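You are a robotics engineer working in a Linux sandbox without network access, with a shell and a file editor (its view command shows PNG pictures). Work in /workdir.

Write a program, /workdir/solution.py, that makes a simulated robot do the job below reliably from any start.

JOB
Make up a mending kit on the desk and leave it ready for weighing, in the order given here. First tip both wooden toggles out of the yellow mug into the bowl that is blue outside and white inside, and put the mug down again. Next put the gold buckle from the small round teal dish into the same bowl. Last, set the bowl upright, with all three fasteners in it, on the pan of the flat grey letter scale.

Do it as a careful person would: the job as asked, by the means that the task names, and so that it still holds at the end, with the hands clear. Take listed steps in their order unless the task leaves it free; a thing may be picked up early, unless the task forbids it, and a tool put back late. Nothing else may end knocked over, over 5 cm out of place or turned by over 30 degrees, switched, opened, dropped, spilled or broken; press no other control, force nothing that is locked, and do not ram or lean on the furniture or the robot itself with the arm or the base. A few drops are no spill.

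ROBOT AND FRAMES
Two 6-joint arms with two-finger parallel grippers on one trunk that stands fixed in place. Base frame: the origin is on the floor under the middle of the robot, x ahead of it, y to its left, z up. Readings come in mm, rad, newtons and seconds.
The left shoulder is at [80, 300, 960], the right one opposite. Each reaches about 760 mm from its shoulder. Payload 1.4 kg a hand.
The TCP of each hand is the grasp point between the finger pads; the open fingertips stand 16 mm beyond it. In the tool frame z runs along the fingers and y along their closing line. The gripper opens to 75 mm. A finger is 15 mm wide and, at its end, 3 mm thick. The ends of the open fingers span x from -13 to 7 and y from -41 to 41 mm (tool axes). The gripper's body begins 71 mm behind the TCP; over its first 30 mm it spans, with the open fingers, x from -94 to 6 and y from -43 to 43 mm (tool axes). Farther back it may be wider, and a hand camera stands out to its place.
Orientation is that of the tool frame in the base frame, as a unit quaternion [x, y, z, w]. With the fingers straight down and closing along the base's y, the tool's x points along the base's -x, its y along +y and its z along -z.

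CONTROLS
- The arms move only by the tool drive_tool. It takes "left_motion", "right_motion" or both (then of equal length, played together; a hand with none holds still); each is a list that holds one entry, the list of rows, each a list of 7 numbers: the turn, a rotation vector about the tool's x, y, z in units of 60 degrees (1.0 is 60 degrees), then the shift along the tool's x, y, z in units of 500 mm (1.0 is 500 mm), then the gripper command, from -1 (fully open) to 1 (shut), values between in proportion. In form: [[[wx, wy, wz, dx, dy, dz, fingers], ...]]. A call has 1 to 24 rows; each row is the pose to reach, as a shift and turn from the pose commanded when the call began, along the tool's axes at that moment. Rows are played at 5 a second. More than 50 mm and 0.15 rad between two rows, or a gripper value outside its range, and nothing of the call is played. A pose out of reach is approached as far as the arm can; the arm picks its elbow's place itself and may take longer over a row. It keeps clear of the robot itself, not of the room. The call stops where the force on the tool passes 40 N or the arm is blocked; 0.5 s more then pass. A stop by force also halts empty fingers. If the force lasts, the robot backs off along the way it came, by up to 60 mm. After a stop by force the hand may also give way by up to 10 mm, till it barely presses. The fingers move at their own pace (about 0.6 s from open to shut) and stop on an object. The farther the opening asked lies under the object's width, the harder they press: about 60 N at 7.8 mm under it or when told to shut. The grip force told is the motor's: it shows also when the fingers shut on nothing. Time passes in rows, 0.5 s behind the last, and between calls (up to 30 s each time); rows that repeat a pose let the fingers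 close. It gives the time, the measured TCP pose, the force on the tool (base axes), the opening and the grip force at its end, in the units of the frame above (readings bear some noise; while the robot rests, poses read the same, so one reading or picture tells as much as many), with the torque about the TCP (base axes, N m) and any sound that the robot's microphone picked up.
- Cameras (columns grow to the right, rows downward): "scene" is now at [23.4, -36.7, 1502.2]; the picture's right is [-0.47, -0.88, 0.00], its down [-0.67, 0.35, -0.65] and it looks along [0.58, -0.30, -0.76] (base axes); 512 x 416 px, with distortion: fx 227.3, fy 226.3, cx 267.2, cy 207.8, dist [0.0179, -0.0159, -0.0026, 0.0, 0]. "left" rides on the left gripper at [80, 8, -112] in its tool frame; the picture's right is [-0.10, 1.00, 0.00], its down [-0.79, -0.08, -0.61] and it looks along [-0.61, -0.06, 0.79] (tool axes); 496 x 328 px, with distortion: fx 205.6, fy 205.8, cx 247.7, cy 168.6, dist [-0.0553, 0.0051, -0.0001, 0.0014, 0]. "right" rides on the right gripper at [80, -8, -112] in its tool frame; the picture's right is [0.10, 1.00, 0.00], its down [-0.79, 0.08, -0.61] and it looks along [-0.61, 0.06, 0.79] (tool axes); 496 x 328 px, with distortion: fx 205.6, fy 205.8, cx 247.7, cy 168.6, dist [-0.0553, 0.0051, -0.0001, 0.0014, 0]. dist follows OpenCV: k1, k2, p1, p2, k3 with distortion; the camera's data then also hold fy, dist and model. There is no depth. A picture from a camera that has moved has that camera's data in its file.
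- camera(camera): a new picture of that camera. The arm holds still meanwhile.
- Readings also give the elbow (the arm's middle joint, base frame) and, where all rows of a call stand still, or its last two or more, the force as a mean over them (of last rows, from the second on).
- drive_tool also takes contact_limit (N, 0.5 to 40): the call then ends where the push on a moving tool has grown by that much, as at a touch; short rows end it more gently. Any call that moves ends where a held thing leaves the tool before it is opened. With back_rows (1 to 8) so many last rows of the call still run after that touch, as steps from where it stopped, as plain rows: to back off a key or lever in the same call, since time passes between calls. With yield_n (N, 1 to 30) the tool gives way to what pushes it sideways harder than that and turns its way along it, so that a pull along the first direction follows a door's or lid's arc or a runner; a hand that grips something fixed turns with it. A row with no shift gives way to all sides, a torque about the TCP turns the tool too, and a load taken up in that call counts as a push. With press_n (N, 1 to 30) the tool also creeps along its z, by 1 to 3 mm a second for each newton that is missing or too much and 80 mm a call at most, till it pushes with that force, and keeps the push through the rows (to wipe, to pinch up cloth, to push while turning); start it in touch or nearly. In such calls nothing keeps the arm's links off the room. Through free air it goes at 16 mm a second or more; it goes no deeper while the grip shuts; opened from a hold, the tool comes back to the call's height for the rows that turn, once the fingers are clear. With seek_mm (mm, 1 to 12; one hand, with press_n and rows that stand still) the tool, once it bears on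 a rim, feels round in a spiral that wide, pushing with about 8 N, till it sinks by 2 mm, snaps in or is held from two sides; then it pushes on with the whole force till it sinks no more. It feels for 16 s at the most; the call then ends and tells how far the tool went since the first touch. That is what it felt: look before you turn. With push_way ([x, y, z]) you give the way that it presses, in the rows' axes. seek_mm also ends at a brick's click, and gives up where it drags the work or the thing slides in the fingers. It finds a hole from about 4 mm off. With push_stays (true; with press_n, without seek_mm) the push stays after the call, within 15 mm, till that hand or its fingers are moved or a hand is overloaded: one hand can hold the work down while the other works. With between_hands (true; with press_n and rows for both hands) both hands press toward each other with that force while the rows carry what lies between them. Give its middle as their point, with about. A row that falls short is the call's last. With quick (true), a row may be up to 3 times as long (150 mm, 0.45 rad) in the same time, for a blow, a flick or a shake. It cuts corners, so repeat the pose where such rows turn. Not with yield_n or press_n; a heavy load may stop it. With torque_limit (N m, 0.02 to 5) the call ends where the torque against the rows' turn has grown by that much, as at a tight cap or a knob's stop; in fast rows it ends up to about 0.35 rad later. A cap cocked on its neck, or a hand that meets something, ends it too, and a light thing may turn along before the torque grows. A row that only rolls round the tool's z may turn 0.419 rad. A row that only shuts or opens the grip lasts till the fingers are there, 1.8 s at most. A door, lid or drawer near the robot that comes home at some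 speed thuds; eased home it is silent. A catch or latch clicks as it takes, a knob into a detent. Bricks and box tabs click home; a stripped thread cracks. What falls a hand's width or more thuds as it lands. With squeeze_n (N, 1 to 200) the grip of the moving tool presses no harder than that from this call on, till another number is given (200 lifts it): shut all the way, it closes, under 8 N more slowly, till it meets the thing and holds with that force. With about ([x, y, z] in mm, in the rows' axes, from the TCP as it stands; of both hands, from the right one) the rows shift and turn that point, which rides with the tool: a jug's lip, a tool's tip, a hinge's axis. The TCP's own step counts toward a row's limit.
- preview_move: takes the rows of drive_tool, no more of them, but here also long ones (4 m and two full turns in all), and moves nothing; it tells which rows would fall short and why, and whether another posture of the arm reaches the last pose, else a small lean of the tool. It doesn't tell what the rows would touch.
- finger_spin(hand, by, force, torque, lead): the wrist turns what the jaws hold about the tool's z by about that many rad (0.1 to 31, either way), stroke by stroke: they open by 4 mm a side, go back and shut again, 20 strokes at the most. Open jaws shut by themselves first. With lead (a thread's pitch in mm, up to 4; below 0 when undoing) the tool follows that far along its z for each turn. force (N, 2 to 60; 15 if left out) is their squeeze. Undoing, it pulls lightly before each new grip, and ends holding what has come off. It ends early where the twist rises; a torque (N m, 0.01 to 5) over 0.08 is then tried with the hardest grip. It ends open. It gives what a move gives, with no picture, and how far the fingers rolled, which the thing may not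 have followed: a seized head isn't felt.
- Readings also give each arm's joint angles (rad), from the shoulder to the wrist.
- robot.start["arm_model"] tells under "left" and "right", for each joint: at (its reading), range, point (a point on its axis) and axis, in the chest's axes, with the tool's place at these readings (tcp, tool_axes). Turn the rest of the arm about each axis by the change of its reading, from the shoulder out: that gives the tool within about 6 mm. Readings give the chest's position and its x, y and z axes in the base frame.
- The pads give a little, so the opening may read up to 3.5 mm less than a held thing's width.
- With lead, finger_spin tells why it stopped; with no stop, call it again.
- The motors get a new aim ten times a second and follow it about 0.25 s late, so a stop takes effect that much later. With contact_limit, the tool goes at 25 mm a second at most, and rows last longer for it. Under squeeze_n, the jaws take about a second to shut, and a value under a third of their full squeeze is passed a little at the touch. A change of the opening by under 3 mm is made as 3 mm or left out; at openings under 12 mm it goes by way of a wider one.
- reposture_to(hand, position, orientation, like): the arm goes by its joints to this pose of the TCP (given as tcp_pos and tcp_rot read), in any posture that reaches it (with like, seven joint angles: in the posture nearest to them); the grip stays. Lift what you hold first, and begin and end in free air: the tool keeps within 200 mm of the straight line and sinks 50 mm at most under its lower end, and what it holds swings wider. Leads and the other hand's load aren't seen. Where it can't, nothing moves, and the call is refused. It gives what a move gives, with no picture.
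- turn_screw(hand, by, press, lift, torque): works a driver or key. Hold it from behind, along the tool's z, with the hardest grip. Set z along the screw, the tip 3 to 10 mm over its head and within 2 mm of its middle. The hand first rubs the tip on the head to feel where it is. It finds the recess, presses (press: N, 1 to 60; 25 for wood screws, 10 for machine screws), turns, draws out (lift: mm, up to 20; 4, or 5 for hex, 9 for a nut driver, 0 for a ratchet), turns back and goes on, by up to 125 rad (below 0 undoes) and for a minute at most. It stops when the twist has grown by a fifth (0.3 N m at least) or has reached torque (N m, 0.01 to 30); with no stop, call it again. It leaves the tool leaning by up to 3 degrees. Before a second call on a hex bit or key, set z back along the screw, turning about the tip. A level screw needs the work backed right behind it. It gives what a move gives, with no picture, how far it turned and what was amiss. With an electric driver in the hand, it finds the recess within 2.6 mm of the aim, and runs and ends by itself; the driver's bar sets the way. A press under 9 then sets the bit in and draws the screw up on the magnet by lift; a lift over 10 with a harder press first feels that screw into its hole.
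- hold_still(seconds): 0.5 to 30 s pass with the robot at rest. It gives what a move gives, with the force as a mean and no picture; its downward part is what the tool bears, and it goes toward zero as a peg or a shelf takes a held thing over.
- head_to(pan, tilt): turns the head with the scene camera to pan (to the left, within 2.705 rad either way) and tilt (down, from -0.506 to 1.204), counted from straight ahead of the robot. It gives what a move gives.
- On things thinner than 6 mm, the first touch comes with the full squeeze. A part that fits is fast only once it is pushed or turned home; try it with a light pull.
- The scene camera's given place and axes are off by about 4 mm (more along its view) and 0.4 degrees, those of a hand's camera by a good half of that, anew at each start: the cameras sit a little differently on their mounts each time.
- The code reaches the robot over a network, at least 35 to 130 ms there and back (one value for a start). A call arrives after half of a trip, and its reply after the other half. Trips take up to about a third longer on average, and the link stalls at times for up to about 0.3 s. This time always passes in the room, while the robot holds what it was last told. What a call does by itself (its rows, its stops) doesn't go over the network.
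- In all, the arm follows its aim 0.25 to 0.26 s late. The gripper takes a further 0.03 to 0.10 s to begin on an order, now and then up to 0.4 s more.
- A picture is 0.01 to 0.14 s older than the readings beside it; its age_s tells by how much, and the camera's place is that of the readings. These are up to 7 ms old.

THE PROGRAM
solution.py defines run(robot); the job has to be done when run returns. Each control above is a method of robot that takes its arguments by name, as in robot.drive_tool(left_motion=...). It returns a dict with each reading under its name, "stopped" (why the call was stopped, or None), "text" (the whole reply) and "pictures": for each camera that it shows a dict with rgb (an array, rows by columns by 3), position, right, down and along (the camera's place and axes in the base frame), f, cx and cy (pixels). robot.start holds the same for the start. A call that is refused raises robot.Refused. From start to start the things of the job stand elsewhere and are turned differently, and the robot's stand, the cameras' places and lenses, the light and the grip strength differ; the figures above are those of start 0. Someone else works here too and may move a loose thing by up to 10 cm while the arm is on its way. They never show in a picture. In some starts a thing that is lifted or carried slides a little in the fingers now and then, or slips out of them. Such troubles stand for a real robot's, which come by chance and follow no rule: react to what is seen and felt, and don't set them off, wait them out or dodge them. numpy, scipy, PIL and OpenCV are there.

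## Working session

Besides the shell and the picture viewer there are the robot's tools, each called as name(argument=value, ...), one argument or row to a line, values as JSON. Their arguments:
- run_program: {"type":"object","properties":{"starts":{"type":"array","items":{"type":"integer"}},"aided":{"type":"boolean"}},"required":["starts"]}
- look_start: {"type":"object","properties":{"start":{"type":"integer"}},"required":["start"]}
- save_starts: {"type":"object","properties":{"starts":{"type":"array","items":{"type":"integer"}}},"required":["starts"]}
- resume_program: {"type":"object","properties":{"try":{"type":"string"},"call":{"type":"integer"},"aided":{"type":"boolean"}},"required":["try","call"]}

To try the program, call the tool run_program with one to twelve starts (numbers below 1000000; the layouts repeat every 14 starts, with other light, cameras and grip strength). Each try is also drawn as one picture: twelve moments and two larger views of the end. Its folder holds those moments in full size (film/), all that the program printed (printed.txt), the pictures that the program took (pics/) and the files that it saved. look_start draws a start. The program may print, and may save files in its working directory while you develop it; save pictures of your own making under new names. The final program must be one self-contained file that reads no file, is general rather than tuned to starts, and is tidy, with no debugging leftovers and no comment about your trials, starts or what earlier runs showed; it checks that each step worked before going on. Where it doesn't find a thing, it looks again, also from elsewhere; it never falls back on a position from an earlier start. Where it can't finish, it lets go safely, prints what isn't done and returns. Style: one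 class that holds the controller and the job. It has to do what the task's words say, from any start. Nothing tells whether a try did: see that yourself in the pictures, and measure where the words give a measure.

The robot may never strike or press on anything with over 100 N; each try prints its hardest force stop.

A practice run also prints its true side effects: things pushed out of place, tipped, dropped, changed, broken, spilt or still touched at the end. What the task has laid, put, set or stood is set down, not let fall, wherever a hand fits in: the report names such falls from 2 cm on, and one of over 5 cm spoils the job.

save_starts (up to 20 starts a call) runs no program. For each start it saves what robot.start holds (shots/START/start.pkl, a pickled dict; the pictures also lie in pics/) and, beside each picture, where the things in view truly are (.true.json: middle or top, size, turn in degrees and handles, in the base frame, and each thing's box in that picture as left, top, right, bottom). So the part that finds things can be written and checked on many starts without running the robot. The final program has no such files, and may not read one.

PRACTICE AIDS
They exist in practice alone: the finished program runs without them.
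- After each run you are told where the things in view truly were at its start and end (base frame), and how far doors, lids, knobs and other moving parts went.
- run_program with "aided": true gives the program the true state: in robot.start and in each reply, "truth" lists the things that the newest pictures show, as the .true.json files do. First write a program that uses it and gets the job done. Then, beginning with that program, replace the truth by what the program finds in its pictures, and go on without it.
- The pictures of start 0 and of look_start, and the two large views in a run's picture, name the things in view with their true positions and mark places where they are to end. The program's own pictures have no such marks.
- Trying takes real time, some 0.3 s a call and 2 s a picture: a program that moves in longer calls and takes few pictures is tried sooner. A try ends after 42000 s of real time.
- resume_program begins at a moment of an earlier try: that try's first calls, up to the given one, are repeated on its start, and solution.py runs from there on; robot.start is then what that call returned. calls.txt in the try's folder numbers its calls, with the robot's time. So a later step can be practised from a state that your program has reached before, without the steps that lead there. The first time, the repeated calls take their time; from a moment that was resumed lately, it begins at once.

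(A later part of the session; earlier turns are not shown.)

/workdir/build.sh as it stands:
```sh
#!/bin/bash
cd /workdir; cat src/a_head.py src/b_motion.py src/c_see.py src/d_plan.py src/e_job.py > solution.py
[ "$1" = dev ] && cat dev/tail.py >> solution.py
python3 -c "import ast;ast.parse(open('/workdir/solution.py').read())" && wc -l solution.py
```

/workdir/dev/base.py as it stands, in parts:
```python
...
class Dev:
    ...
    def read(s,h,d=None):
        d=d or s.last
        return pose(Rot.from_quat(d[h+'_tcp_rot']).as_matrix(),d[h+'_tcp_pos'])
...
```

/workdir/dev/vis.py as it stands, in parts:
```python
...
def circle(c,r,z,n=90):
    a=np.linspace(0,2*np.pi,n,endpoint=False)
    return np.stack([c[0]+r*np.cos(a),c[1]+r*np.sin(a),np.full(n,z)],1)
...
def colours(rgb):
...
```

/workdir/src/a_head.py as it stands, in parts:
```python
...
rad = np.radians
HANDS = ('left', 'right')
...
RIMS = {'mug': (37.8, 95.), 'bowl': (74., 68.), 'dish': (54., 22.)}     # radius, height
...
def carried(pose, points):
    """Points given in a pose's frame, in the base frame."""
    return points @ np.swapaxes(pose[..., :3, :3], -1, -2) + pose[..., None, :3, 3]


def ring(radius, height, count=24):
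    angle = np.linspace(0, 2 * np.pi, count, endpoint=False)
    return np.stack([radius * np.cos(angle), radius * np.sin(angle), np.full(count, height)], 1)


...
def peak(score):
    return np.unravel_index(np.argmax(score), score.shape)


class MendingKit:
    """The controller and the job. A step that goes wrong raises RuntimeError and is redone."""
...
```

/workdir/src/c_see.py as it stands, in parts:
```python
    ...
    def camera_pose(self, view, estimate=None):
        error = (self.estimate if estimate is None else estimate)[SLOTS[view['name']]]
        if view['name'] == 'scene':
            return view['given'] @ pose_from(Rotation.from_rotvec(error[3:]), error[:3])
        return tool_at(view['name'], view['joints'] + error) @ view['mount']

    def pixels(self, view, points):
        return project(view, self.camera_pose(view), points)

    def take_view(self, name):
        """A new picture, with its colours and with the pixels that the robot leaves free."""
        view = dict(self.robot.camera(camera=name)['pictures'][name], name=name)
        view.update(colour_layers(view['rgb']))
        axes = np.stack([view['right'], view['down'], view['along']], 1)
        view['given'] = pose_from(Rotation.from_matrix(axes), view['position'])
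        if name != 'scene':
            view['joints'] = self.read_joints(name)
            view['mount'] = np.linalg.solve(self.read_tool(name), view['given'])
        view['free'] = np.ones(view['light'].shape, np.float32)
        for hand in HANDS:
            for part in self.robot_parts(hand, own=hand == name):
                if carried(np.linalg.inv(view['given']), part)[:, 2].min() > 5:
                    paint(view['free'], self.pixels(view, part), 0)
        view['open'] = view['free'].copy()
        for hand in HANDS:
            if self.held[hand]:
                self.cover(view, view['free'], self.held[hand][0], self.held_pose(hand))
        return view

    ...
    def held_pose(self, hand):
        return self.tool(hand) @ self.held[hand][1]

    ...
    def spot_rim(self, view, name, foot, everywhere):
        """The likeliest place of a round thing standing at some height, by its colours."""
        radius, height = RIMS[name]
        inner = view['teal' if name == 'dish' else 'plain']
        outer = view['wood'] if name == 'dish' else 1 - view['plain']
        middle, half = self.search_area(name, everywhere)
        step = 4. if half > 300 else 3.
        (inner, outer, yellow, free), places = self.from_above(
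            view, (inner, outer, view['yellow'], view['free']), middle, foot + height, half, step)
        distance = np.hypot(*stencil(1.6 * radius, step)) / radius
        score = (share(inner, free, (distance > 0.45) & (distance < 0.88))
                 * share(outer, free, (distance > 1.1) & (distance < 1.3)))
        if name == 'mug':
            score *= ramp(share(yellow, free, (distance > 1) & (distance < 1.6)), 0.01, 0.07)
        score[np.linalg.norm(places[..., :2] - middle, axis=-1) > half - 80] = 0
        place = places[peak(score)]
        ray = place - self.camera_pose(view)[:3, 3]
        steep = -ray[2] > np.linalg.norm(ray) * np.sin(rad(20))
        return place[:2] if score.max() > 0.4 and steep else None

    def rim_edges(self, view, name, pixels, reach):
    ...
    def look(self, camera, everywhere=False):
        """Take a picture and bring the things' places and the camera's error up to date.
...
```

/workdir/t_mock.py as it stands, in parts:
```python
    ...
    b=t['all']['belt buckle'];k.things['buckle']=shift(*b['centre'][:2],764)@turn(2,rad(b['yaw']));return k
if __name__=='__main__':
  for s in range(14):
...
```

```bash
cd /workdir && cat runs/006_start8/log.txt | cut -c1-200 | head -90
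```

```text
#1 look scene: mug[-4.  1.]+7deg bowl[-5.  0.] dish[-6.  1.] scale[0. 1.] (scale 0.97)
PICK mug t 0.0
#4 look right: mug[11.  3.]+2deg bowl[10.  1.] (match 0.94)
#5 settle right [ 0.3 -0.9 -2.1] -> [-0.7 -0.5 -1.3] in 1 tcp [ 545. -265.  864.]
#7 look right: (match 0.96)
#9 fingers right 46 -> 46.1 err [-0.7 -0.5 -1.3] -> [-0.9 -0.  -0.8] F [1.6, 0.2, -1.4]
#10 settle right [-1.2  0.8  1.9] -> [ 0.3  0.5 -0.3] in 4 tcp [ 576. -236.  822.]
#15 fingers right 0 -> 13.1 err [ 0.3  0.5 -0.3] -> [-0.9  0.2 -1.1] F [-0.6, 0.0, 0.9]
#16 settle right [-3.7  1.3 -7.8] -> [-1.6  0.4 -1.8] in 1 tcp [ 574. -236.  845.]
  offsets right [ 0.3 -0.4  0.7 -3.4 -0.6 -0.3] lean 55 w 13.1
#18 settle right [3.  1.7 7. ] -> [-0.5 -0.1  0.6] in 1 tcp [ 536. -199.  940.]
#20 look scene: bowl[8. 1.] dish[6. 2.] scale[16.  4.] (scale 0.97)
#26 settle right [ 1.4 -0.2  2.4] -> [ 1.4 -0.2  2.4] in 0 tcp [ 577. -237.  826.]
#28 fingers right 25 -> 25.0 err [-3.3 -1.2 -0.3] -> [-3.3 -1.1 -0.4] F [-1.1, 0.8, 2.0]
#29 fingers right 46 -> 46.1 err [-3.3 -1.1 -0.4] -> [-3.3 -1.1 -0.4] F [-0.5, 0.2, 2.4]
#32 look right: mug[12.  3.]+2deg bowl[12.  3.] dish@[353. 102.] buckle[9. 3.]+179deg (buckle 0.79) (match 0.90)
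  contents [0.97, 0.96, 0.0] 0.0 [[-24.0, -1.0], [4.0, -4.0]] False
PICK buckle t 55.9
#34 look right: dish[12.  0.] buckle[13.  2.]+179deg (buckle 0.73) (match 0.00)
#35 settle right [-1.  -1.1  0.4] -> [-1.  -1.1  0.4] in 0 tcp [345.  94. 845.]
#36 look right: dish[12. -0.] buckle[13.  1.]+179deg (buckle 0.85) (match 0.00)
#38 fingers right 46 -> 46.1 err [-0.7  0.5 -0.8] -> [-0.9 -0.1 -0.8] F [-3.3, -3.3, -1.1]
#39 settle right [0.8 0.8 1.5] -> [0.8 0.8 1.5] in 0 tcp [355. 100. 787.]
#41 fingers right 0 -> 23.2 err [ 0.6  0.5 10.4] -> [ 0.8  1.2 10.1] F [-0.6, 0.3, 4.1]
#42 settle right [-1.1 -1.5 -7.3] -> [0.4 0.6 3.5] in 1 tcp [354. 100. 809.]
  offsets right [ 1.  -0.9  0.4 -2.9  1.2  1.2] lean 11 w 23.2
#44 settle right [ 1.7 -0.8 -1.5] -> [ 0.5 -0.2 -0.9] in 1 tcp [478. -95. 872.]
#46 look right: mug[15.  4.]+5deg bowl[15.  4.] dish[13.  0.]
#48 settle right [1.8 0.3 4.6] -> [2.4 1.  3.3] in 4 tcp [482. -93. 798.]
#53 fingers right 35 -> 34.9 err [2.4 1.  3.3] -> [2.3 3.  3.2] F [0.1, 0.9, 5.1]
#56 look right: mug[15.  3.]+2deg bowl[13.  4.] dish@[355. 101.] (buckle 0.27) (match 0.88)
  contents [0.97, 0.95, 0.26] 69.91494 [[5.0, -5.0], [-24.0, -1.0]] True
PICK bowl t 95.5
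#58 look right: bowl[15.  5.] dish@[356. 101.] (buckle 0.31) (match 0.90)
#59 settle right [0.6 0.8 0.8] -> [0.6 0.8 0.8] in 0 tcp [411. -63. 861.]
#60 look right: dish[13. -0.] (buckle 0.34) (match 0.64)
#61 look scene: mug[16.  4.]+4deg dish[11.  2.] scale[21.  4.] (scale 0.97)
LET GO 61
#62 fingers right 46 -> 46.1 err [0.6 0.8 0.8] -> [0.7 0.7 0.7] F [3.0, 2.6, -0.5]
#66 look scene: mug[16.  5.]+20deg bowl[14.  4.] dish[12.  3.] scale[21.  4.] (scale 0.96)
#69 look right: mug[16.  5.]+2deg bowl[14.  6.] dish@[355. 102.] (buckle 0.29) (match 0.91)
#70 look scene: bowl[13.  3.] dish@[355. 103.] scale[21.  4.] (scale 0.93)
PICK bowl t 118.0
#72 look right: bowl[14.  5.] dish@[355. 102.] (buckle 0.31) (match 0.89)
#73 settle right [-0.1 -0.1 -0.7] -> [-0.1 -0.1 -0.7] in 0 tcp [409. -65. 860.]
#74 look right: dish[12.  1.] (buckle 0.30) (match 0.62)
#75 look scene: mug[16.  5.]+2deg dish[11.  2.] scale[21.  4.] (scale 0.97)
LET GO 75
#76 fingers right 46 -> 46.1 err [-0.1 -0.1 -0.7] -> [ 0.1 -0.3 -0.7] F [3.1, 1.4, -1.0]
#80 look scene: mug[16.  6.]+10deg bowl[14.  4.] dish[12.  2.] scale[21.  4.] (scale 0.97)
#83 look right: mug[16.  4.]+2deg bowl[14.  6.] dish@[354. 102.] (buckle 0.29) (match 0.90)
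#84 look scene: bowl[13.  4.] dish@[354. 103.] scale[21.  4.] (scale 0.93)
PICK bowl t 139.8
#86 look right: bowl[14.  5.] dish@[355. 102.] (buckle 0.31) (match 0.89)
#87 settle right [-0.3  0.6 -1.4] -> [-0.3  0.6 -1.4] in 0 tcp [409. -64. 859.]
#88 look right: dish[12.  0.] (buckle 0.31) (match 0.62)
#89 look scene: mug[16.  6.]+8deg dish[11.  2.] scale[21.  4.] (scale 0.97)
LET GO 89
#90 fingers right 46 -> 46.1 err [-0.3  0.6 -1.4] -> [-0.4  0.5 -1.5] F [1.2, 1.4, -1.0]
#94 look scene: mug[16.  6.]+4deg bowl[14.  4.] dish[12.  2.] scale[21.  4.] (scale 0.96)
#97 look right: mug[16.  5.]+4deg bowl[14.  5.] dish@[354. 102.] (buckle 0.29) (match 0.90)
#98 look scene: bowl[13.  4.] dish@[354. 103.] scale[21.  4.] (scale 0.93)
PICK bowl t 161.9
#100 look right: bowl[14.  5.] dish@[355. 102.] (buckle 0.32) (match 0.89)
#101 settle right [ 0.4  1.5 -0.2] -> [ 0.4  1.5 -0.2] in 0 tcp [410. -63. 860.]
#102 look right: dish[12.  0.] (buckle 0.33) (match 0.61)
#103 look scene: mug[16.  6.]+4deg dish[11.  2.] scale[21.  4.] (scale 0.96)
LET GO 103
#104 fingers right 46 -> 46.1 err [ 0.4  1.5 -0.2] -> [ 0.5  1.5 -0.3] F [2.4, 1.4, 0.1]
#108 look scene: mug[16.  6.]+4deg bowl[14.  4.] dish[11.  2.] scale[19.  4.] (scale 0.96)
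#111 look right: mug[16.  5.]+4deg bowl[14.  6.] dish@[354. 102.] (buckle 0.29) (match 0.91)
#112 look scene: bowl[13.  4.] dish@[354. 103.] scale[19.  4.] (scale 0.93)
PICK bowl t 184.1
#114 look right: bowl[14.  5.] dish@[355. 102.] (buckle 0.31) (match 0.89)
#115 settle right [-0.8  0.7 -1.4] -> [-0.8  0.7 -1.4] in 0 tcp [409. -63. 859.]
#116 look right: dish[12.  1.] (buckle 0.31) (match 0.62)
#117 look scene: mug[16.  6.]+5deg dish[11.  2.] scale[19.  4.] (scale 0.96)
LET GO 117
#118 fingers right 46 -> 46.1 err [-0.8  0.7 -1.4] -> [-0.7  0.5 -1.4] F [1.9, 1.0, -1.2]
END t 201.8 calls 121
```

View /workdir/runs/006_start8/film.png

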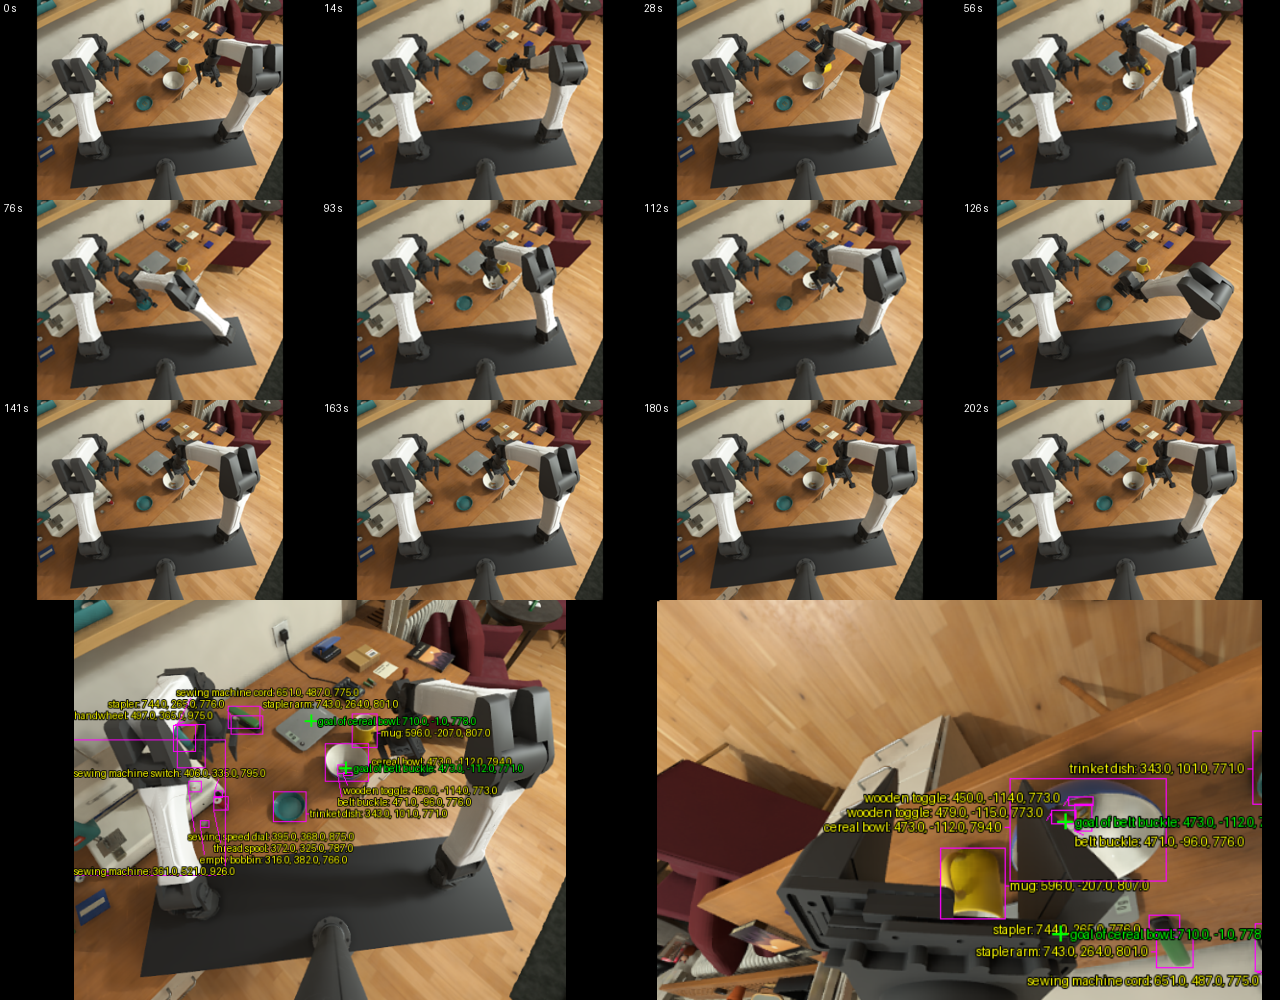

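```bash
cd /workdir && cat > replay.py <<'E'
import sys,pickle,time,numpy as np,cv2,types,glob
exec(''.join(open(f'/workdir/src/{f}.py').read() for f in('a_head','b_motion','c_see','d_plan','e_job')))
np.set_printoptions(precision=1,suppress=True,linewidth=200)
def views(run):
    return pickle.load(open(glob.glob(f'/workdir/runs/{run}*/views.pkl')[0],'rb'))
def restore(e):
    n,cam,ev,state,pic,tr=e
    k=MendingKit.__new__(MendingKit);k.__dict__.update(pickle.loads(state))
    k.robot=types.SimpleNamespace(camera=lambda camera:{'pictures':{camera:pic}})
    return k
def draw(k,v,n=''):
    im=(v['rgb'][:,:,::-1]*(.6+.4*v['free'][...,None])).astype(np.uint8).copy()
    T=dict(k.things)
    for h in HANDS:
        if k.held[h]:T[k.held[h][0]]=k.held_pose(h)
    for name,p in T.items():
        pts=ring(*RIMS[name],36) if name in RIMS else np.array([(x,y,0) for x in np.linspace(-110,110,12) for y in(-85,85)]+[(x,y,0) for y in np.linspace(-85,85,10) for x in(-110,110)]) if name=='scale' else np.array([(x,y,3) for x in(-16,16) for y in(-12,12)])
        for q in k.pixels(v,carried(p,pts)):cv2.circle(im,tuple(int(round(a)) for a in q),1,(0,255,0) if name in v.get('seen',[]) else (0,0,255),-1)
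    cv2.putText(im,str(n),(4,16),0,.5,(0,255,255),1)
    return cv2.copyMakeBorder(im,0,416-im.shape[0],0,512-im.shape[1],cv2.BORDER_CONSTANT)
def grid(ims,cols=3):
    ims=ims+[ims[0]*0]*(-len(ims)%cols)
    cv2.imwrite('/workdir/v/a.png',np.vstack([np.hstack(ims[i:i+cols]) for i in range(0,len(ims),cols)]))
if __name__=='__main__':
    ims=[]
    for arg in sys.argv[1:]:
        run,ns=arg.split(':')
        for e in views(run):
            if str(e[0]) in ns.split(','):
                k=restore(e);v=k.look(e[1],e[2]);print(run,e[0],v['seen']);ims.append(draw(k,v,f'{run} {e[0]}'))
    grid(ims)
E
python3 replay.py 006:4,7,20,36,46,56,58,60,61
```

```text
006 4 ['mug', 'bowl']
006 7 []
006 20 ['bowl', 'dish', 'scale']
006 36 ['dish', 'buckle']
006 46 ['mug', 'bowl', 'dish']
006 56 ['mug', 'bowl', 'dish']
006 58 ['bowl', 'dish']
006 60 ['dish']
006 61 ['mug', 'dish', 'scale']
```

View /workdir/v/a.png

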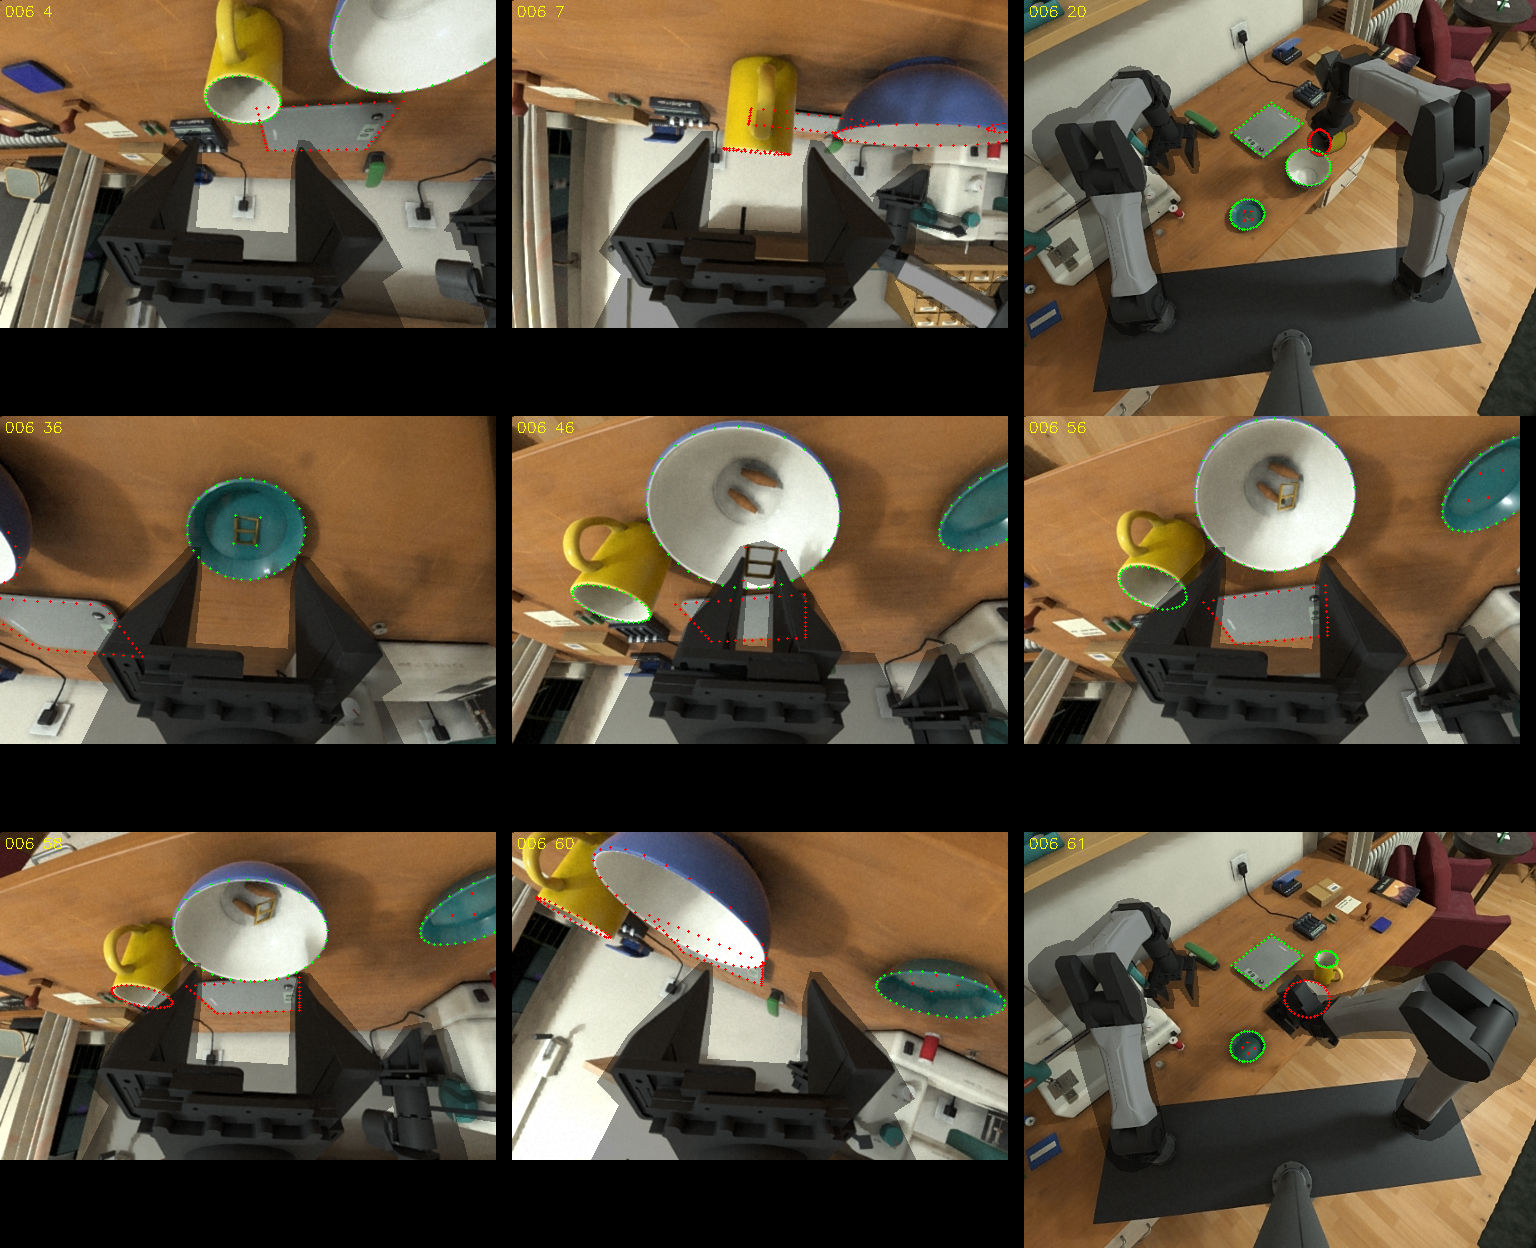

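```bash
cd /workdir && python3 - <<'E'
p='src/c_see.py';s=open(p).read()
s=s.replace('''        place = places[peak(score)]
        ray = place - self.camera_pose(view)[:3, 3]
        steep = -ray[2] > np.linalg.norm(ray) * np.sin(rad(20))
        return place[:2] if score.max() > 0.4 and steep else None
''','''        guesses = [(places[peak(score)], rad(22))] * int(score.max() > 0.4)
        if name in self.things:
            guesses.append((self.things[name][:3, 3] + (0, 0, height), rad(11)))
        for place, least_slope in guesses:
            ray = place - self.camera_pose(view)[:3, 3]
            if -ray[2] > np.linalg.norm(ray) * np.sin(least_slope):
                return place[:2]
        return None
''').replace('''"""The likeliest place of a round thing standing at some height, by its colours."""''','''"""The likeliest place of a round thing standing at some height: by its colours, or else
        where it was. None where the camera is too low to measure its rim."""''')
open(p,'w').write(s)
E
cat > t_rep.py <<'E'
from replay import *
for run in sys.argv[1:]:
    for e in views(run):
        k=restore(e);b={n:p.copy() for n,p in k.things.items()};v=k.look(e[1],e[2])
        print(run,e[0],e[1],' '.join(f"{n}{(k.things[n]-b[n])[:2,3]}" if n in b else n for n in v['seen']))
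E
python3 t_rep.py 006 | head -16; ./build.sh dev
```

```text
006 1 scene mug bowl dish scale
006 4 right mug[15.4  2. ] bowl[14.9  0.4]
006 7 right 
006 20 scene bowl[-1.9  0.8] dish[ 0.1 -0. ] scale[16.  3.]
006 32 right mug[4.  4.5] bowl[4.  1.9] dish[ 4.3 -1.6] buckle[3.5 0.8]
006 34 right dish[ 1.8 -0.5] buckle[ 3.4 -1.3]
006 36 right dish[ 0.7 -0.4] buckle[ 0.7 -1.2]
006 46 right mug[1. 1.] bowl[1.9 0.2] dish[0.6 0.3]
006 56 right mug[ 0.1 -1.1] bowl[-1.6 -0.1] dish[-0.7 -0. ]
006 58 right mug[0.6 0.8] bowl[2.2 1. ] dish[ 1.2 -0.7]
006 60 right bowl[1.1 0.1] dish[-0.4 -0.1]
006 61 scene mug[-0.2  1.4] dish[-1.6  2.3] scale[5. 0.]
006 66 scene mug[0.  0.6] bowl[-0.6 -2.4] dish[0.2 0.6] scale[0. 0.]
006 69 right mug[-0.1 -0.6] bowl[0.3 1.9] dish[ 0.3 -1.5]
006 70 scene bowl[-1.4 -2. ] dish[-0.3  0.9] scale[0. 0.]
006 72 right mug[-0.3 -0.4] bowl[0.9 1.4] dish[ 0.1 -1.3]
1250 solution.py
```

run_program(
  starts=[8,4,3],
  aided=true,
)

```text
start 8: the program ran to its end; ended at 286 s after 189 calls; force stops 0; side effects: none; picture: runs/007_start8/film.png
truly, at the start (base frame, mm): mug middle [593.0, -212.0, 807.0], turned -139.0 degrees; cereal bowl middle [473.0, -112.0, 794.0], turned 103.0 degrees; belt buckle middle [343.0, 101.0, 766.0], turned -139.0 degrees; letter scale pan top [710.0, -1.0, 778.0], turned -139.0 degrees; sewing machine switch middle [406.0, 335.0, 795.0], turned to -0.0 degrees (shut 0.0, open 20.0); sewing speed dial middle [395.0, 368.0, 875.0], turned to 0.0 degrees (shut 0.0, open 70.0); handwheel middle [497.0, 365.0, 975.0], turned to -0.0 degrees (shut 0.0, open 360.0); thread spool middle [372.0, 325.0, 787.0], turned -96.0 degrees; empty bobbin middle [316.0, 382.0, 766.0], turned -139.0 degrees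; sewing machine middle [361.0, 521.0, 926.0], turned -49.0 degrees; stapler arm middle [743.0, 264.0, 801.0], turned to -0.0 degrees (shut 0.0, open 9.0); stapler middle [744.0, 265.0, 776.0], turned -129.0 degrees; sewing machine cord middle [651.0, 487.0, 775.0]; trinket dish middle [343.0, 101.0, 771.0], turned -139.0 degrees; letter scale tare button middle [601.0, 41.0, 779.0], slid to -0.0 (shut 0.0, open 2.0); letter scale middle [699.0, 13.0, 769.0], turned -139.0 degrees
truly, at the end (base frame, mm): mug middle [461.0, -108.0, 821.0], turned 123.0 degrees; cereal bowl middle [468.0, -118.0, 794.0], turned 106.0 degrees; belt buckle middle [343.0, 101.0, 766.0], turned -139.0 degrees; letter scale pan top [710.0, -1.0, 778.0], turned -139.0 degrees; sewing machine switch middle [406.0, 335.0, 795.0], turned to -0.0 degrees (shut 0.0, open 20.0); thread spool middle [372.0, 325.0, 787.0], turned -96.0 degrees; trinket dish middle [343.0, 101.0, 771.0], turned -139.0 degrees; empty bobbin middle [316.0, 382.0, 766.0], turned -139.0 degrees; letter scale tare button middle [601.0, 41.0, 779.0], slid to -0.0 (shut 0.0, open 2.0); stapler middle [744.0, 265.0, 776.0], turned -129.0 degrees; stapler arm middle [743.0, 264.0, 801.0], turned to -0.0 degrees (shut 0.0, open 9.0); sewing machine middle [361.0, 521.0, 926.0], turned -49.0 degrees; sewing machine cord middle [651.0, 487.0, 775.0]; letter scale middle [699.0, 13.0, 769.0], turned -139.0 degrees; sewing machine plug middle [754.0, 539.0, 870.0], turned -49.0 degrees; bobbin cover middle [218.0, 576.0, 830.0], slid to 0.0 (shut 0.0, open 28.0)
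truly, parts that move: sewing machine switch turns from 0 (shut) to 20 (open) degrees: -0 at the start, -0 to -0 on the way, -0 at the end; sewing speed dial turns from 0 (shut) to 70 (open) degrees: 0 at the start, 0 to 0 on the way, 0 at the end; handwheel turns from 0 (shut) to 360 (open) degrees: -0 at the start, -0 to -0 on the way, -0 at the end; stapler arm turns from 0 (shut) to 9 (open) degrees: -0 at the start, -0 to -0 on the way, -0 at the end; letter scale tare button slides from 0 (shut) to 2 (open) mm: -0 at the start, -0 to -0 on the way, -0 at the end; stitch selector turns from 0 (shut) to 70 (open) degrees: 0 at the start, 0 to 0 on the way, 0 at the end; presser foot slides from 0 (shut) to 6 (open) mm: -0 at the start, -0 to -0 on the way, -0 at the end; sewing start key slides from 0 (shut) to 3 (open) mm: -0 at the start, -0 to -0 on the way, -0 at the end
Trouble: the right arm stopped: stopped in row 15 (right hand): the held thing left the tool; the commanded pose is now the measured one
Trouble: the mug does not show from close by
Trouble: the mug does not show from close by
Trouble: the mug does not show from close by
Trouble: the mug does not show from close by
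Not done: tip both toggles into the bowl; put the buckle into the bowl; set the bowl on the scale

start 4: the program ran to its end; ended at 12 s after 12 calls; force stops 0; side effects: none; picture: runs/007_start4/film.png
truly, at the start (base frame, mm): mug middle [669.0, 262.0, 807.0], turned -89.0 degrees; cereal bowl middle [490.0, 250.0, 794.0], turned 135.0 degrees; belt buckle middle [268.0, 271.0, 766.0], turned -89.0 degrees; letter scale pan top [581.0, 488.0, 778.0], turned -89.0 degrees; trinket dish middle [268.0, 271.0, 771.0], turned -89.0 degrees; stitch selector middle [97.0, 483.0, 965.0], turned to 0.0 degrees (shut 0.0, open 70.0); handwheel middle [164.0, 559.0, 975.0], turned to -0.0 degrees (shut 0.0, open 360.0); letter scale tare button middle [479.0, 431.0, 779.0], slid to -0.0 (shut 0.0, open 2.0); winder spindle middle [92.0, 557.0, 1033.0], turned to 0.0 degrees (shut 0.0, open 360.0); sewing machine middle [-43.0, 554.0, 926.0], turned 1.0 degrees; letter scale middle [564.0, 488.0, 769.0], turned -89.0 degrees; stapler middle [399.0, 684.0, 776.0], turned -79.0 degrees; stapler arm middle [399.0, 683.0, 801.0], turned to -0.0 degrees (shut 0.0, open 9.0)
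truly, at the end (base frame, mm): mug middle [669.0, 262.0, 807.0], turned -89.0 degrees; cereal bowl middle [490.0, 250.0, 794.0], turned 135.0 degrees; belt buckle middle [268.0, 271.0, 766.0], turned -89.0 degrees; letter scale pan top [581.0, 488.0, 778.0], turned -89.0 degrees; trinket dish middle [268.0, 271.0, 771.0], turned -89.0 degrees; stitch selector middle [97.0, 483.0, 965.0], turned to 0.0 degrees (shut 0.0, open 70.0); handwheel middle [164.0, 559.0, 975.0], turned to -0.0 degrees (shut 0.0, open 360.0); letter scale tare button middle [479.0, 431.0, 779.0], slid to -0.0 (shut 0.0, open 2.0); winder spindle middle [92.0, 557.0, 1033.0], turned to 0.0 degrees (shut 0.0, open 360.0); sewing machine middle [-43.0, 554.0, 926.0], turned 1.0 degrees; letter scale middle [564.0, 488.0, 769.0], turned -89.0 degrees; stapler middle [399.0, 684.0, 776.0], turned -79.0 degrees; stapler arm middle [399.0, 683.0, 801.0], turned to -0.0 degrees (shut 0.0, open 9.0)
truly, parts that move: stitch selector turns from 0 (shut) to 70 (open) degrees: 0 at the start, 0 to 0 on the way, 0 at the end; handwheel turns from 0 (shut) to 360 (open) degrees: -0 at the start, -0 to -0 on the way, -0 at the end; letter scale tare button slides from 0 (shut) to 2 (open) mm: -0 at the start, -0 to -0 on the way, -0 at the end; winder spindle turns from 0 (shut) to 360 (open) degrees: 0 at the start, 0 to 0 on the way, 0 at the end; stapler arm turns from 0 (shut) to 9 (open) degrees: -0 at the start, -0 to -0 on the way, -0 at the end
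Trouble: the left arm stopped: left hand out of reach, approached as far as the arm can: row 1 (row 1: the arm would meet the robot's body; short by 11.0 mm and 0.0 rad)
Trouble: the left arm stopped: left hand out of reach, approached as far as the arm can: row 1 (row 1: the arm would meet the robot's body; short by 12.0 mm and 0.0 rad)
Trouble: the left arm stopped: left hand out of reach, approached as far as the arm can: row 1 (row 1: the arm would meet the robot's body; short by 12.0 mm and 0.0 rad)
Trouble: the left arm stopped: left hand out of reach, approached as far as the arm can: row 1 (row 1: the arm would meet the robot's body; short by 12.0 mm and 0.0 rad)
Trouble: the left arm stopped: left hand out of reach, approached as far as the arm can: row 1 (row 1: the arm would meet the robot's body; short by 12.0 mm and 0.0 rad)
Trouble: the left arm stopped: left hand out of reach, approached as far as the arm can: row 1 (row 1: the arm would meet the robot's body; short by 11.0 mm and 0.0 rad)
Not done: tip both toggles into the bowl; put the buckle into the bowl; set the bowl on the scale

start 3: the program ran to its end; ended at 253 s after 149 calls; force stops 0; side effects: none; picture: runs/007_start3/film.png
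truly, at the start (base frame, mm): mug middle [542.0, -210.0, 807.0], turned -177.0 degrees; cereal bowl middle [505.0, -16.0, 794.0], turned 137.0 degrees; belt buckle middle [536.0, 190.0, 766.0], turned -177.0 degrees; letter scale pan top [765.0, -115.0, 778.0], turned -177.0 degrees; trinket dish middle [536.0, 190.0, 771.0], turned -177.0 degrees; thread spool middle [697.0, 350.0, 787.0], turned -134.0 degrees; sewing machine switch middle [730.0, 337.0, 795.0], turned to -0.0 degrees (shut 0.0, open 20.0); sewing speed dial middle [741.0, 369.0, 875.0], turned to 0.0 degrees (shut 0.0, open 70.0); stitch selector middle [741.0, 369.0, 965.0], turned to 0.0 degrees (shut 0.0, open 70.0); ink pad middle [582.0, -589.0, 766.0], turned -87.0 degrees; rubber stamp middle [662.0, -584.0, 794.0], turned -87.0 degrees; flat battery middle [754.0, -453.0, 766.0], turned -173.0 degrees; battery charger middle [784.0, -357.0, 776.0], turned -87.0 degrees; flat battery middle [756.0, -481.0, 766.0], turned 178.0 degrees; charger contact 1 middle [811.0, -322.0, 790.0], slid to -0.0 (shut 0.0, open 4.0); charger contact 2 middle [813.0, -344.0, 790.0], slid to -0.0 (shut 0.0, open 4.0)
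truly, at the end (base frame, mm): mug middle [543.0, -210.0, 807.0], turned -177.0 degrees; cereal bowl middle [757.0, -119.0, 812.0], turned 92.0 degrees; wooden toggle middle [771.0, -124.0, 791.0], turned 95.0 degrees; wooden toggle middle [741.0, -105.0, 791.0], turned -148.0 degrees; belt buckle middle [753.0, -133.0, 788.0], turned 89.0 degrees; letter scale pan top [765.0, -115.0, 778.0], turned -177.0 degrees; trinket dish middle [536.0, 190.0, 771.0], turned -177.0 degrees; letter scale middle [764.0, -97.0, 769.0], turned -177.0 degrees; letter scale tare button middle [704.0, -15.0, 779.0], slid to -0.0 (shut 0.0, open 2.0); charger contact 1 middle [811.0, -322.0, 790.0], slid to -0.0 (shut 0.0, open 4.0); charger contact 2 middle [813.0, -344.0, 790.0], slid to -0.0 (shut 0.0, open 4.0); battery charger middle [784.0, -357.0, 776.0], turned -87.0 degrees; charger contact 3 middle [814.0, -366.0, 790.0], slid to -0.0 (shut 0.0, open 4.0); charger contact 4 middle [815.0, -388.0, 790.0], slid to -0.0 (shut 0.0, open 4.0); thread spool middle [697.0, 350.0, 787.0], turned -134.0 degrees; sewing machine switch middle [730.0, 337.0, 795.0], turned to -0.0 degrees (shut 0.0, open 20.0)
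truly, parts that move: sewing machine switch turns from 0 (shut) to 20 (open) degrees: -0 at the start, -0 to -0 on the way, -0 at the end; sewing speed dial turns from 0 (shut) to 70 (open) degrees: 0 at the start, 0 to 0 on the way, 0 at the end; stitch selector turns from 0 (shut) to 70 (open) degrees: 0 at the start, 0 to 0 on the way, 0 at the end; charger contact 1 slides from 0 (shut) to 4 (open) mm: -0 at the start, -0 to -0 on the way, -0 at the end; charger contact 2 slides from 0 (shut) to 4 (open) mm: -0 at the start, -0 to -0 on the way, -0 at the end; letter scale tare button slides from 0 (shut) to 2 (open) mm: -0 at the start, -0 to -0 on the way, -0 at the end; handwheel turns from 0 (shut) to 360 (open) degrees: -0 at the start, -0 to -0 on the way, -0 at the end; charger contact 3 slides from 0 (shut) to 4 (open) mm: -0 at the start, -0 to -0 on the way, -0 at the end
Trouble: the left hand has no hold of the buckle
Trouble: the left hand has no hold of the buckle
The mending kit stands on the scale.
```

```bash
cd /workdir && head -30 runs/007_start8/log.txt | cut -c1-250; echo; cat runs/007_start3/log.txt | cut -c1-180; cat runs/007_start4/log.txt | head
```

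```text
#1 look scene: mug[-4.  1.]+7deg bowl[-5.  0.] dish[-6.  1.] scale[0. 1.] (scale 0.97)
PICK mug t 0.0
#4 look right: mug[11.  4.]+2deg bowl[10.  1.] (match 0.94)
#5 settle right [-0.2 -0.2 -2.4] -> [ 0.4 -1.2 -0.8] in 1 tcp [ 547. -266.  865.]
#7 look right: (match 0.96)
#9 fingers right 46 -> 46.1 err [ 0.4 -1.2 -0.8] -> [-0.4 -1.1 -0.2] F [3.7, -0.6, -1.2]
#10 settle right [-0.8  0.1  2.1] -> [1.  0.  1.2] in 1 tcp [ 577. -236.  823.]
#12 fingers right 0 -> 14.8 err [1.  0.  1.2] -> [1.3 0.2 1.6] F [-2.8, -1.8, 1.4]
#13 settle right [-0.4  2.6 -1.8] -> [-0.4  2.6 -1.8] in 0 tcp [ 576. -234.  845.]
  offsets right [ 0.2 -0.4  0.7 -3.6 -0.8 -0.4] lean 55 w 13.9
  STOP 14 clock: 22.0 | left_tcp_pos: [498.5, 296.2, 866.3] | left_tcp_rot: [0.005, 1.0, -0.004, 0.005] | left_wrist_force: [-0.1, -0.3, 0.3] | left_wrist_torque: [-0.01, -0.04, 0.03] | left_gripper_width: 75.1 | left_grasp_force: 0.1 | left_joint an
LET GO 14
#15 fingers right 0 -> 0.0 err [0. 0. 0.] -> [ 0.  -0.1  0.1] F [0.9, -0.2, 0.2]
#16 fingers right 46 -> 45.9 err [ 0.  -0.1  0.1] -> [ 0.  -0.2  0.1] F [-0.3, -1.0, -0.1]
#20 look scene: mug[27.  7.]+82deg dish[6. 5.] scale[19.  7.] (scale 0.96)
#21 look left: (match 0.00)
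#22 look right: (match 0.02)
#24 look scene: dish[4. 4.] scale[16.  7.] (scale 0.96)
#26 look scene: mug[23.  6.]+87deg dish[2. 3.] scale[13.  4.] (scale 0.97)
#28 look scene: mug[23.  4.]+74deg dish[2. 4.] scale[13.  4.] (scale 0.97)
#30 look scene: mug[24.  5.]+4deg dish[2. 3.] scale[13.  4.] (scale 0.89)
#34 look scene: mug[23.  5.]+5deg dish[4. 3.] scale[16.  4.] (scale 0.96)
#35 look left: dish[4. 3.] (buckle 0.24) (match 0.01)
#40 look scene: mug[24.  5.]+85deg dish[4. 3.] scale[16.  4.] (scale 0.96)
#41 look right: (match 0.32)
#46 look right: bowl[12.  4.] dish[4. 1.] buckle[2. 5.]-177deg (buckle 0.79) (match 0.46)
  contents [0.33] 7040.332 [] True
#48 look right: mug[18. 22.]+8deg bowl[12.  5.] dish[4. 2.] (buckle 0.25) (match 0.54)
  contents [0.34] 6358.5337 [] True
#50 look right: (match 0.31)

#1 look scene: mug[8. 8.]+6deg bowl[5. 6.] dish[2. 9.] scale[11.  6.] (scale 0.91)
PICK mug t 0.0
#4 look right: mug[2. 5.]+2deg bowl[1. 3.] (match 0.93)
#5 settle right [ 0.4  0.2 -1.2] -> [ 0.4  0.2 -1.2] in 0 tcp [ 464. -211.  864.]
#6 look right: (match 0.96)
#8 fingers right 46 -> 46.0 err [ 0.4  0.2 -1.2] -> [ 0.5  0.1 -1.2] F [3.1, 0.5, -1.0]
#9 settle right [0.5 1.3 0.9] -> [0.5 1.3 0.9] in 0 tcp [ 505. -207.  823.]
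#10 fingers right 0 -> 17.0 err [0.5 1.3 0.9] -> [1.9 1.1 2.2] F [-3.1, 0.2, 1.8]
#11 settle right [-0.2  1.  -1.4] -> [-0.2  1.  -1.4] in 0 tcp [ 504. -207.  846.]
  offsets right [ 0.6  0.8  0.  -1.4  0.2 -1. ] lean 55 w 16.8
#13 settle right [1.7 2.6 3.9] -> [0.2 0.  4.9] in 4 tcp [ 559. -100.  944.]
#18 look scene: bowl[0. 3.] dish[-2.  5.]
#25 settle right [ 3.  -0.1  3. ] -> [ 0.8 -0.7  0.8] in 1 tcp [ 505. -209.  825.]
#28 fingers right 29 -> 29.0 err [ 0.2 -1.5  4.1] -> [ 0.2 -0.3  5. ] F [0.2, 0.8, 0.2]
#29 fingers right 46 -> 46.0 err [ 0.2 -0.3  5. ] -> [ 0.2 -0.3  5. ] F [0.1, -0.5, -0.3]
#33 look right: mug[0. 6.]+2deg bowl[-0.  5.] dish[-3.  4.] buckle[-3.  7.]-179deg (buckle 0.63) (match 0.94)
  contents [0.98, 0.98, 0.01] 0.0 [[13.0, 6.0], [-17.0, -1.0]] False
PICK buckle t 59.2
#38 look left: dish[-12.   8.] buckle[-11.   8.]-179deg (buckle 0.76) (match 0.00)
#39 settle left [-0.2  0.6  1.3] -> [-0.2  0.6  1.3] in 0 tcp [518. 198. 846.]
#40 look left: bowl[-5.  9.] dish[-11.  10.] buckle[-10.  10.]-179deg (buckle 0.82) (match 0.00)
#42 fingers left 46 -> 46.0 err [ 0.6 -0.   1. ] -> [0.5 0.1 0.8] F [1.0, 0.4, 1.1]
#43 settle left [ 1.5 -1.3  1.1] -> [-2.7  0.8 -4. ] in 4 tcp [520. 201. 781.]
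#49 fingers left 0 -> 0.0 err [ 2.2 -0.2  5.3] -> [ 3.2 -0.3  8.5] F [0.1, 0.4, 1.1]
LET GO 49
#50 fingers left 0 -> 0.0 err [ 3.2 -0.3  8.5] -> [ 3.2 -0.3  8.5] F [-0.4, -0.3, 1.5]
#51 fingers left 46 -> 45.5 err [ 3.2 -0.3  8.5] -> [2.6 0.5 5.7] F [0.2, -0.1, 1.5]
#55 look scene: mug[-2. 10.]+66deg bowl[-6.  9.] dish[-10.  10.] scale[-5. 12.] (scale 0.89)
#58 look right: mug[-2. 10.]+146deg bowl[-5. 10.] dish[-10.   8.] buckle[-11.  11.]-178deg (buckle 0.58) (match 0.95)
  contents [0.99, 0.98, 0.03] 0.0 [[-17.0, -1.0], [12.0, 6.0]] False
#60 look right: bowl[-6. 10.] dish[-10.   7.] buckle[-11.   9.]+174deg (buckle 0.52) (match 0.00)
  contents [0.99, 0.99, 0.03] 0.0 [[14.0, 5.0], [-16.0, -2.0]] False
#63 look right: mug[-4.  9.]+3deg bowl[-6.  9.] dish[-12.   9.] buckle[-11.  11.]-178deg (buckle 0.79) (match 0.92)
  contents [0.99, 0.96, 0.01] 0.0 [[-18.0, -2.0], [12.0, 7.0]] False
PICK buckle t 111.9
#68 look left: dish[-13.   9.] buckle[-12.   9.]-178deg (buckle 0.75) (match 0.00)
#69 settle left [-0.9  0.3  2.4] -> [-0.1  0.5 -0.4] in 1 tcp [518. 196. 845.]
#71 look left: bowl[-7.  9.] dish[-12.  10.] buckle[-11.  10.]-178deg (buckle 0.81) (match 0.00)
#73 fingers left 46 -> 46.0 err [ 0.9 -1.1 -0.9] -> [ 0.9 -1.2 -0.8] F [-3.2, 1.0, 1.3]
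#74 settle left [2.  0.3 0. ] -> [-0.7  0.2 -0.3] in 4 tcp [523. 198. 785.]
#80 fingers left 0 -> 0.0 err [ 2.7 -1.4  7.7] -> [ 2.7 -0.5  5.4] F [-0.8, 0.2, 1.5]
LET GO 80
#81 fingers left 0 -> 0.0 err [ 2.7 -0.5  5.4] -> [ 2.7 -0.5  5.4] F [0.0, -0.3, 1.3]
#82 fingers left 46 -> 46.5 err [ 2.7 -0.5  5.4] -> [ 1.7 -1.1  4.8] F [-4.9, 1.6, 0.7]
#86 look scene: mug[-4.  9.]+83deg bowl[-7.  9.] dish[-11.  10.] scale[-5. 12.] (scale 0.89)
#89 look right: mug[-3. 11.]+88deg bowl[-6. 10.] dish[-10.   8.] buckle[-11.  11.]-179deg (buckle 0.61) (match 0.95)
  contents [0.99, 0.98, 0.03] 0.0 [[-17.0, -1.0], [12.0, 6.0]] False
#91 look right: bowl[-6. 10.] dish[-10.   7.] (buckle 0.46) (match 0.00)
  contents [0.99, 0.98, 0.02] 0.0 [[14.0, 5.0], [-16.0, -3.0]] False
#94 look right: mug[-4. 10.]+4deg bowl[-6. 10.] dish[-12.   9.] buckle[-10.  11.]-179deg (buckle 0.76) (match 0.92)
  contents [1.0, 0.98, 0.01] 0.0 [[-18.0, -1.0], [12.0, 7.0]] False
PICK buckle t 164.4
#99 look left: dish[-13.   9.] buckle[-11.   9.]-179deg (buckle 0.75) (match 0.00)
#100 settle left [-0.7  0.2  1.2] -> [-0.7  0.2  1.2] in 0 tcp [518. 202. 846.]
#101 look left: bowl[-7.  9.] dish[-12.  11.] buckle[-11.  11.]+177deg (buckle 0.82) (match 0.00)
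#103 fingers left 46 -> 46.0 err [-0.5 -0.   1.5] -> [-0.1  0.2  1.3] F [-7.8, 1.2, -1.0]
#104 settle left [ 0.3 -0.1  1.6] -> [ 0.3 -0.1  1.6] in 0 tcp [523. 204. 787.]
#106 fingers left 0 -> 23.0 err [1.8 0.  1.9] -> [1.  0.7 1.7] F [-6.4, 0.7, 1.4]
#107 settle left [-2.4  1.3 -4.8] -> [ 0.4 -0.1  2.8] in 2 tcp [523. 204. 808.]
  offsets left [ 0.8  1.9 -1.9  4.2  0.2  4.3] lean 5 w 23.0
#110 settle left [-1.5 -0.  -4.1] -> [-1.2 -0.1 -1.3] in 1 tcp [494. -21. 871.]
#112 look left: mug[-7. 10.]+6deg bowl[-6. 10.]
#114 settle left [ 0.9 -1.9  4.4] -> [-0.6  0.2 -0. ] in 1 tcp [495. -20. 794.]
#116 fingers left 35 -> 35.2 err [-0.6  0.2 -0. ] -> [-0.4 -0.7 -0.5] F [-0.4, 0.0, 1.7]
#119 look left: bowl[ 5. 14.] (match 0.33)
  contents [0.98, 0.97, 0.35] 53.11549 [[13.0, 7.0], [-20.0, -1.0]] True
PICK bowl t 206.8
#124 look right: mug[-6. 11.]+6deg bowl[-6. 11.] dish[-11.  10.] (buckle 0.24) (match 0.97)
#125 settle right [ 0.4 -2.  -2.4] -> [0.  0.3 0.3] in 1 tcp [485. -92. 861.]
#127 look right: bowl[-6. 10.] (match 0.89)
#129 fingers right 46 -> 46.0 err [0.2 0.6 0.4] -> [0.3 0.1 0.4] F [1.8, 2.0, -1.6]
#130 settle right [0.3 1.7 1.2] -> [1.1 0.4 0.5] in 3 tcp [518. -72. 812.]
#134 fingers right 0 -> 10.3 err [1.1 0.4 0.5] -> [-0.9 -2.4 -2.5] F [-1.6, -0.4, 0.7]
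#135 settle right [ -6.7  -4.3 -10.5] -> [-1.8 -1.1 -0.4] in 1 tcp [515. -73. 837.]
  offsets right [ 2.  -0.2  0.8 -0.6  1.7 -0.2] lean 48 w 10.3
#137 settle right [-0.3 -2.7  0.2] -> [ 0.5 -0.9  0.4] in 1 tcp [ 715. -167.  852.]
#139 look right:
#140 look scene: mug[-5. 13.]+9deg dish[-11.  11.] scale[-2.  9.] (scale 0.75)
#142 settle right [-0.4  1.4  1.9] -> [-0.4  1.4  1.9] in 0 tcp [ 718. -168.  834.]
#144 fingers right 22 -> 22.3 err [-0.4  0.9  0.5] -> [0.5 3.  1.9] F [-1.1, -0.4, 0.0]
#145 fingers right 46 -> 46.2 err [0.5 3.  1.9] -> [-1.1  2.2  0.6] F [-6.2, -0.6, 1.1]
#148 look right: bowl[-3. 17.] (match 0.00)
#149 look scene: mug[-4. 12.]+9deg dish[-11.  10.] scale[-2.  9.] (scale 0.78)
END t 252.5 calls 149
#1 look scene: mug[-2. -2.]+6deg bowl[ 1. -4.] dish[ 1. -4.] scale[ 4. -2.] (scale 0.87)
PICK mug t 0.0
LET GO 2
#3 fingers left 46 -> 46.1 err [0. 0. 0.] -> [-0.2  0.1 -0.5] F [-1.6, -1.2, -1.9]
LET GO 4
#5 fingers left 46 -> 46.1 err [0. 0. 0.] -> [0. 0. 0.] F [-0.4, -0.1, -1.7]
LET GO 6
#7 fingers left 46 -> 46.1 err [0. 0. 0.] -> [0. 0. 0.] F [-2.0, -0.2, -2.4]
LET GO 8
#9 fingers left 46 -> 46.1 err [0. 0. 0.] -> [0. 0. 0.] F [-1.3, -0.7, -1.8]
```

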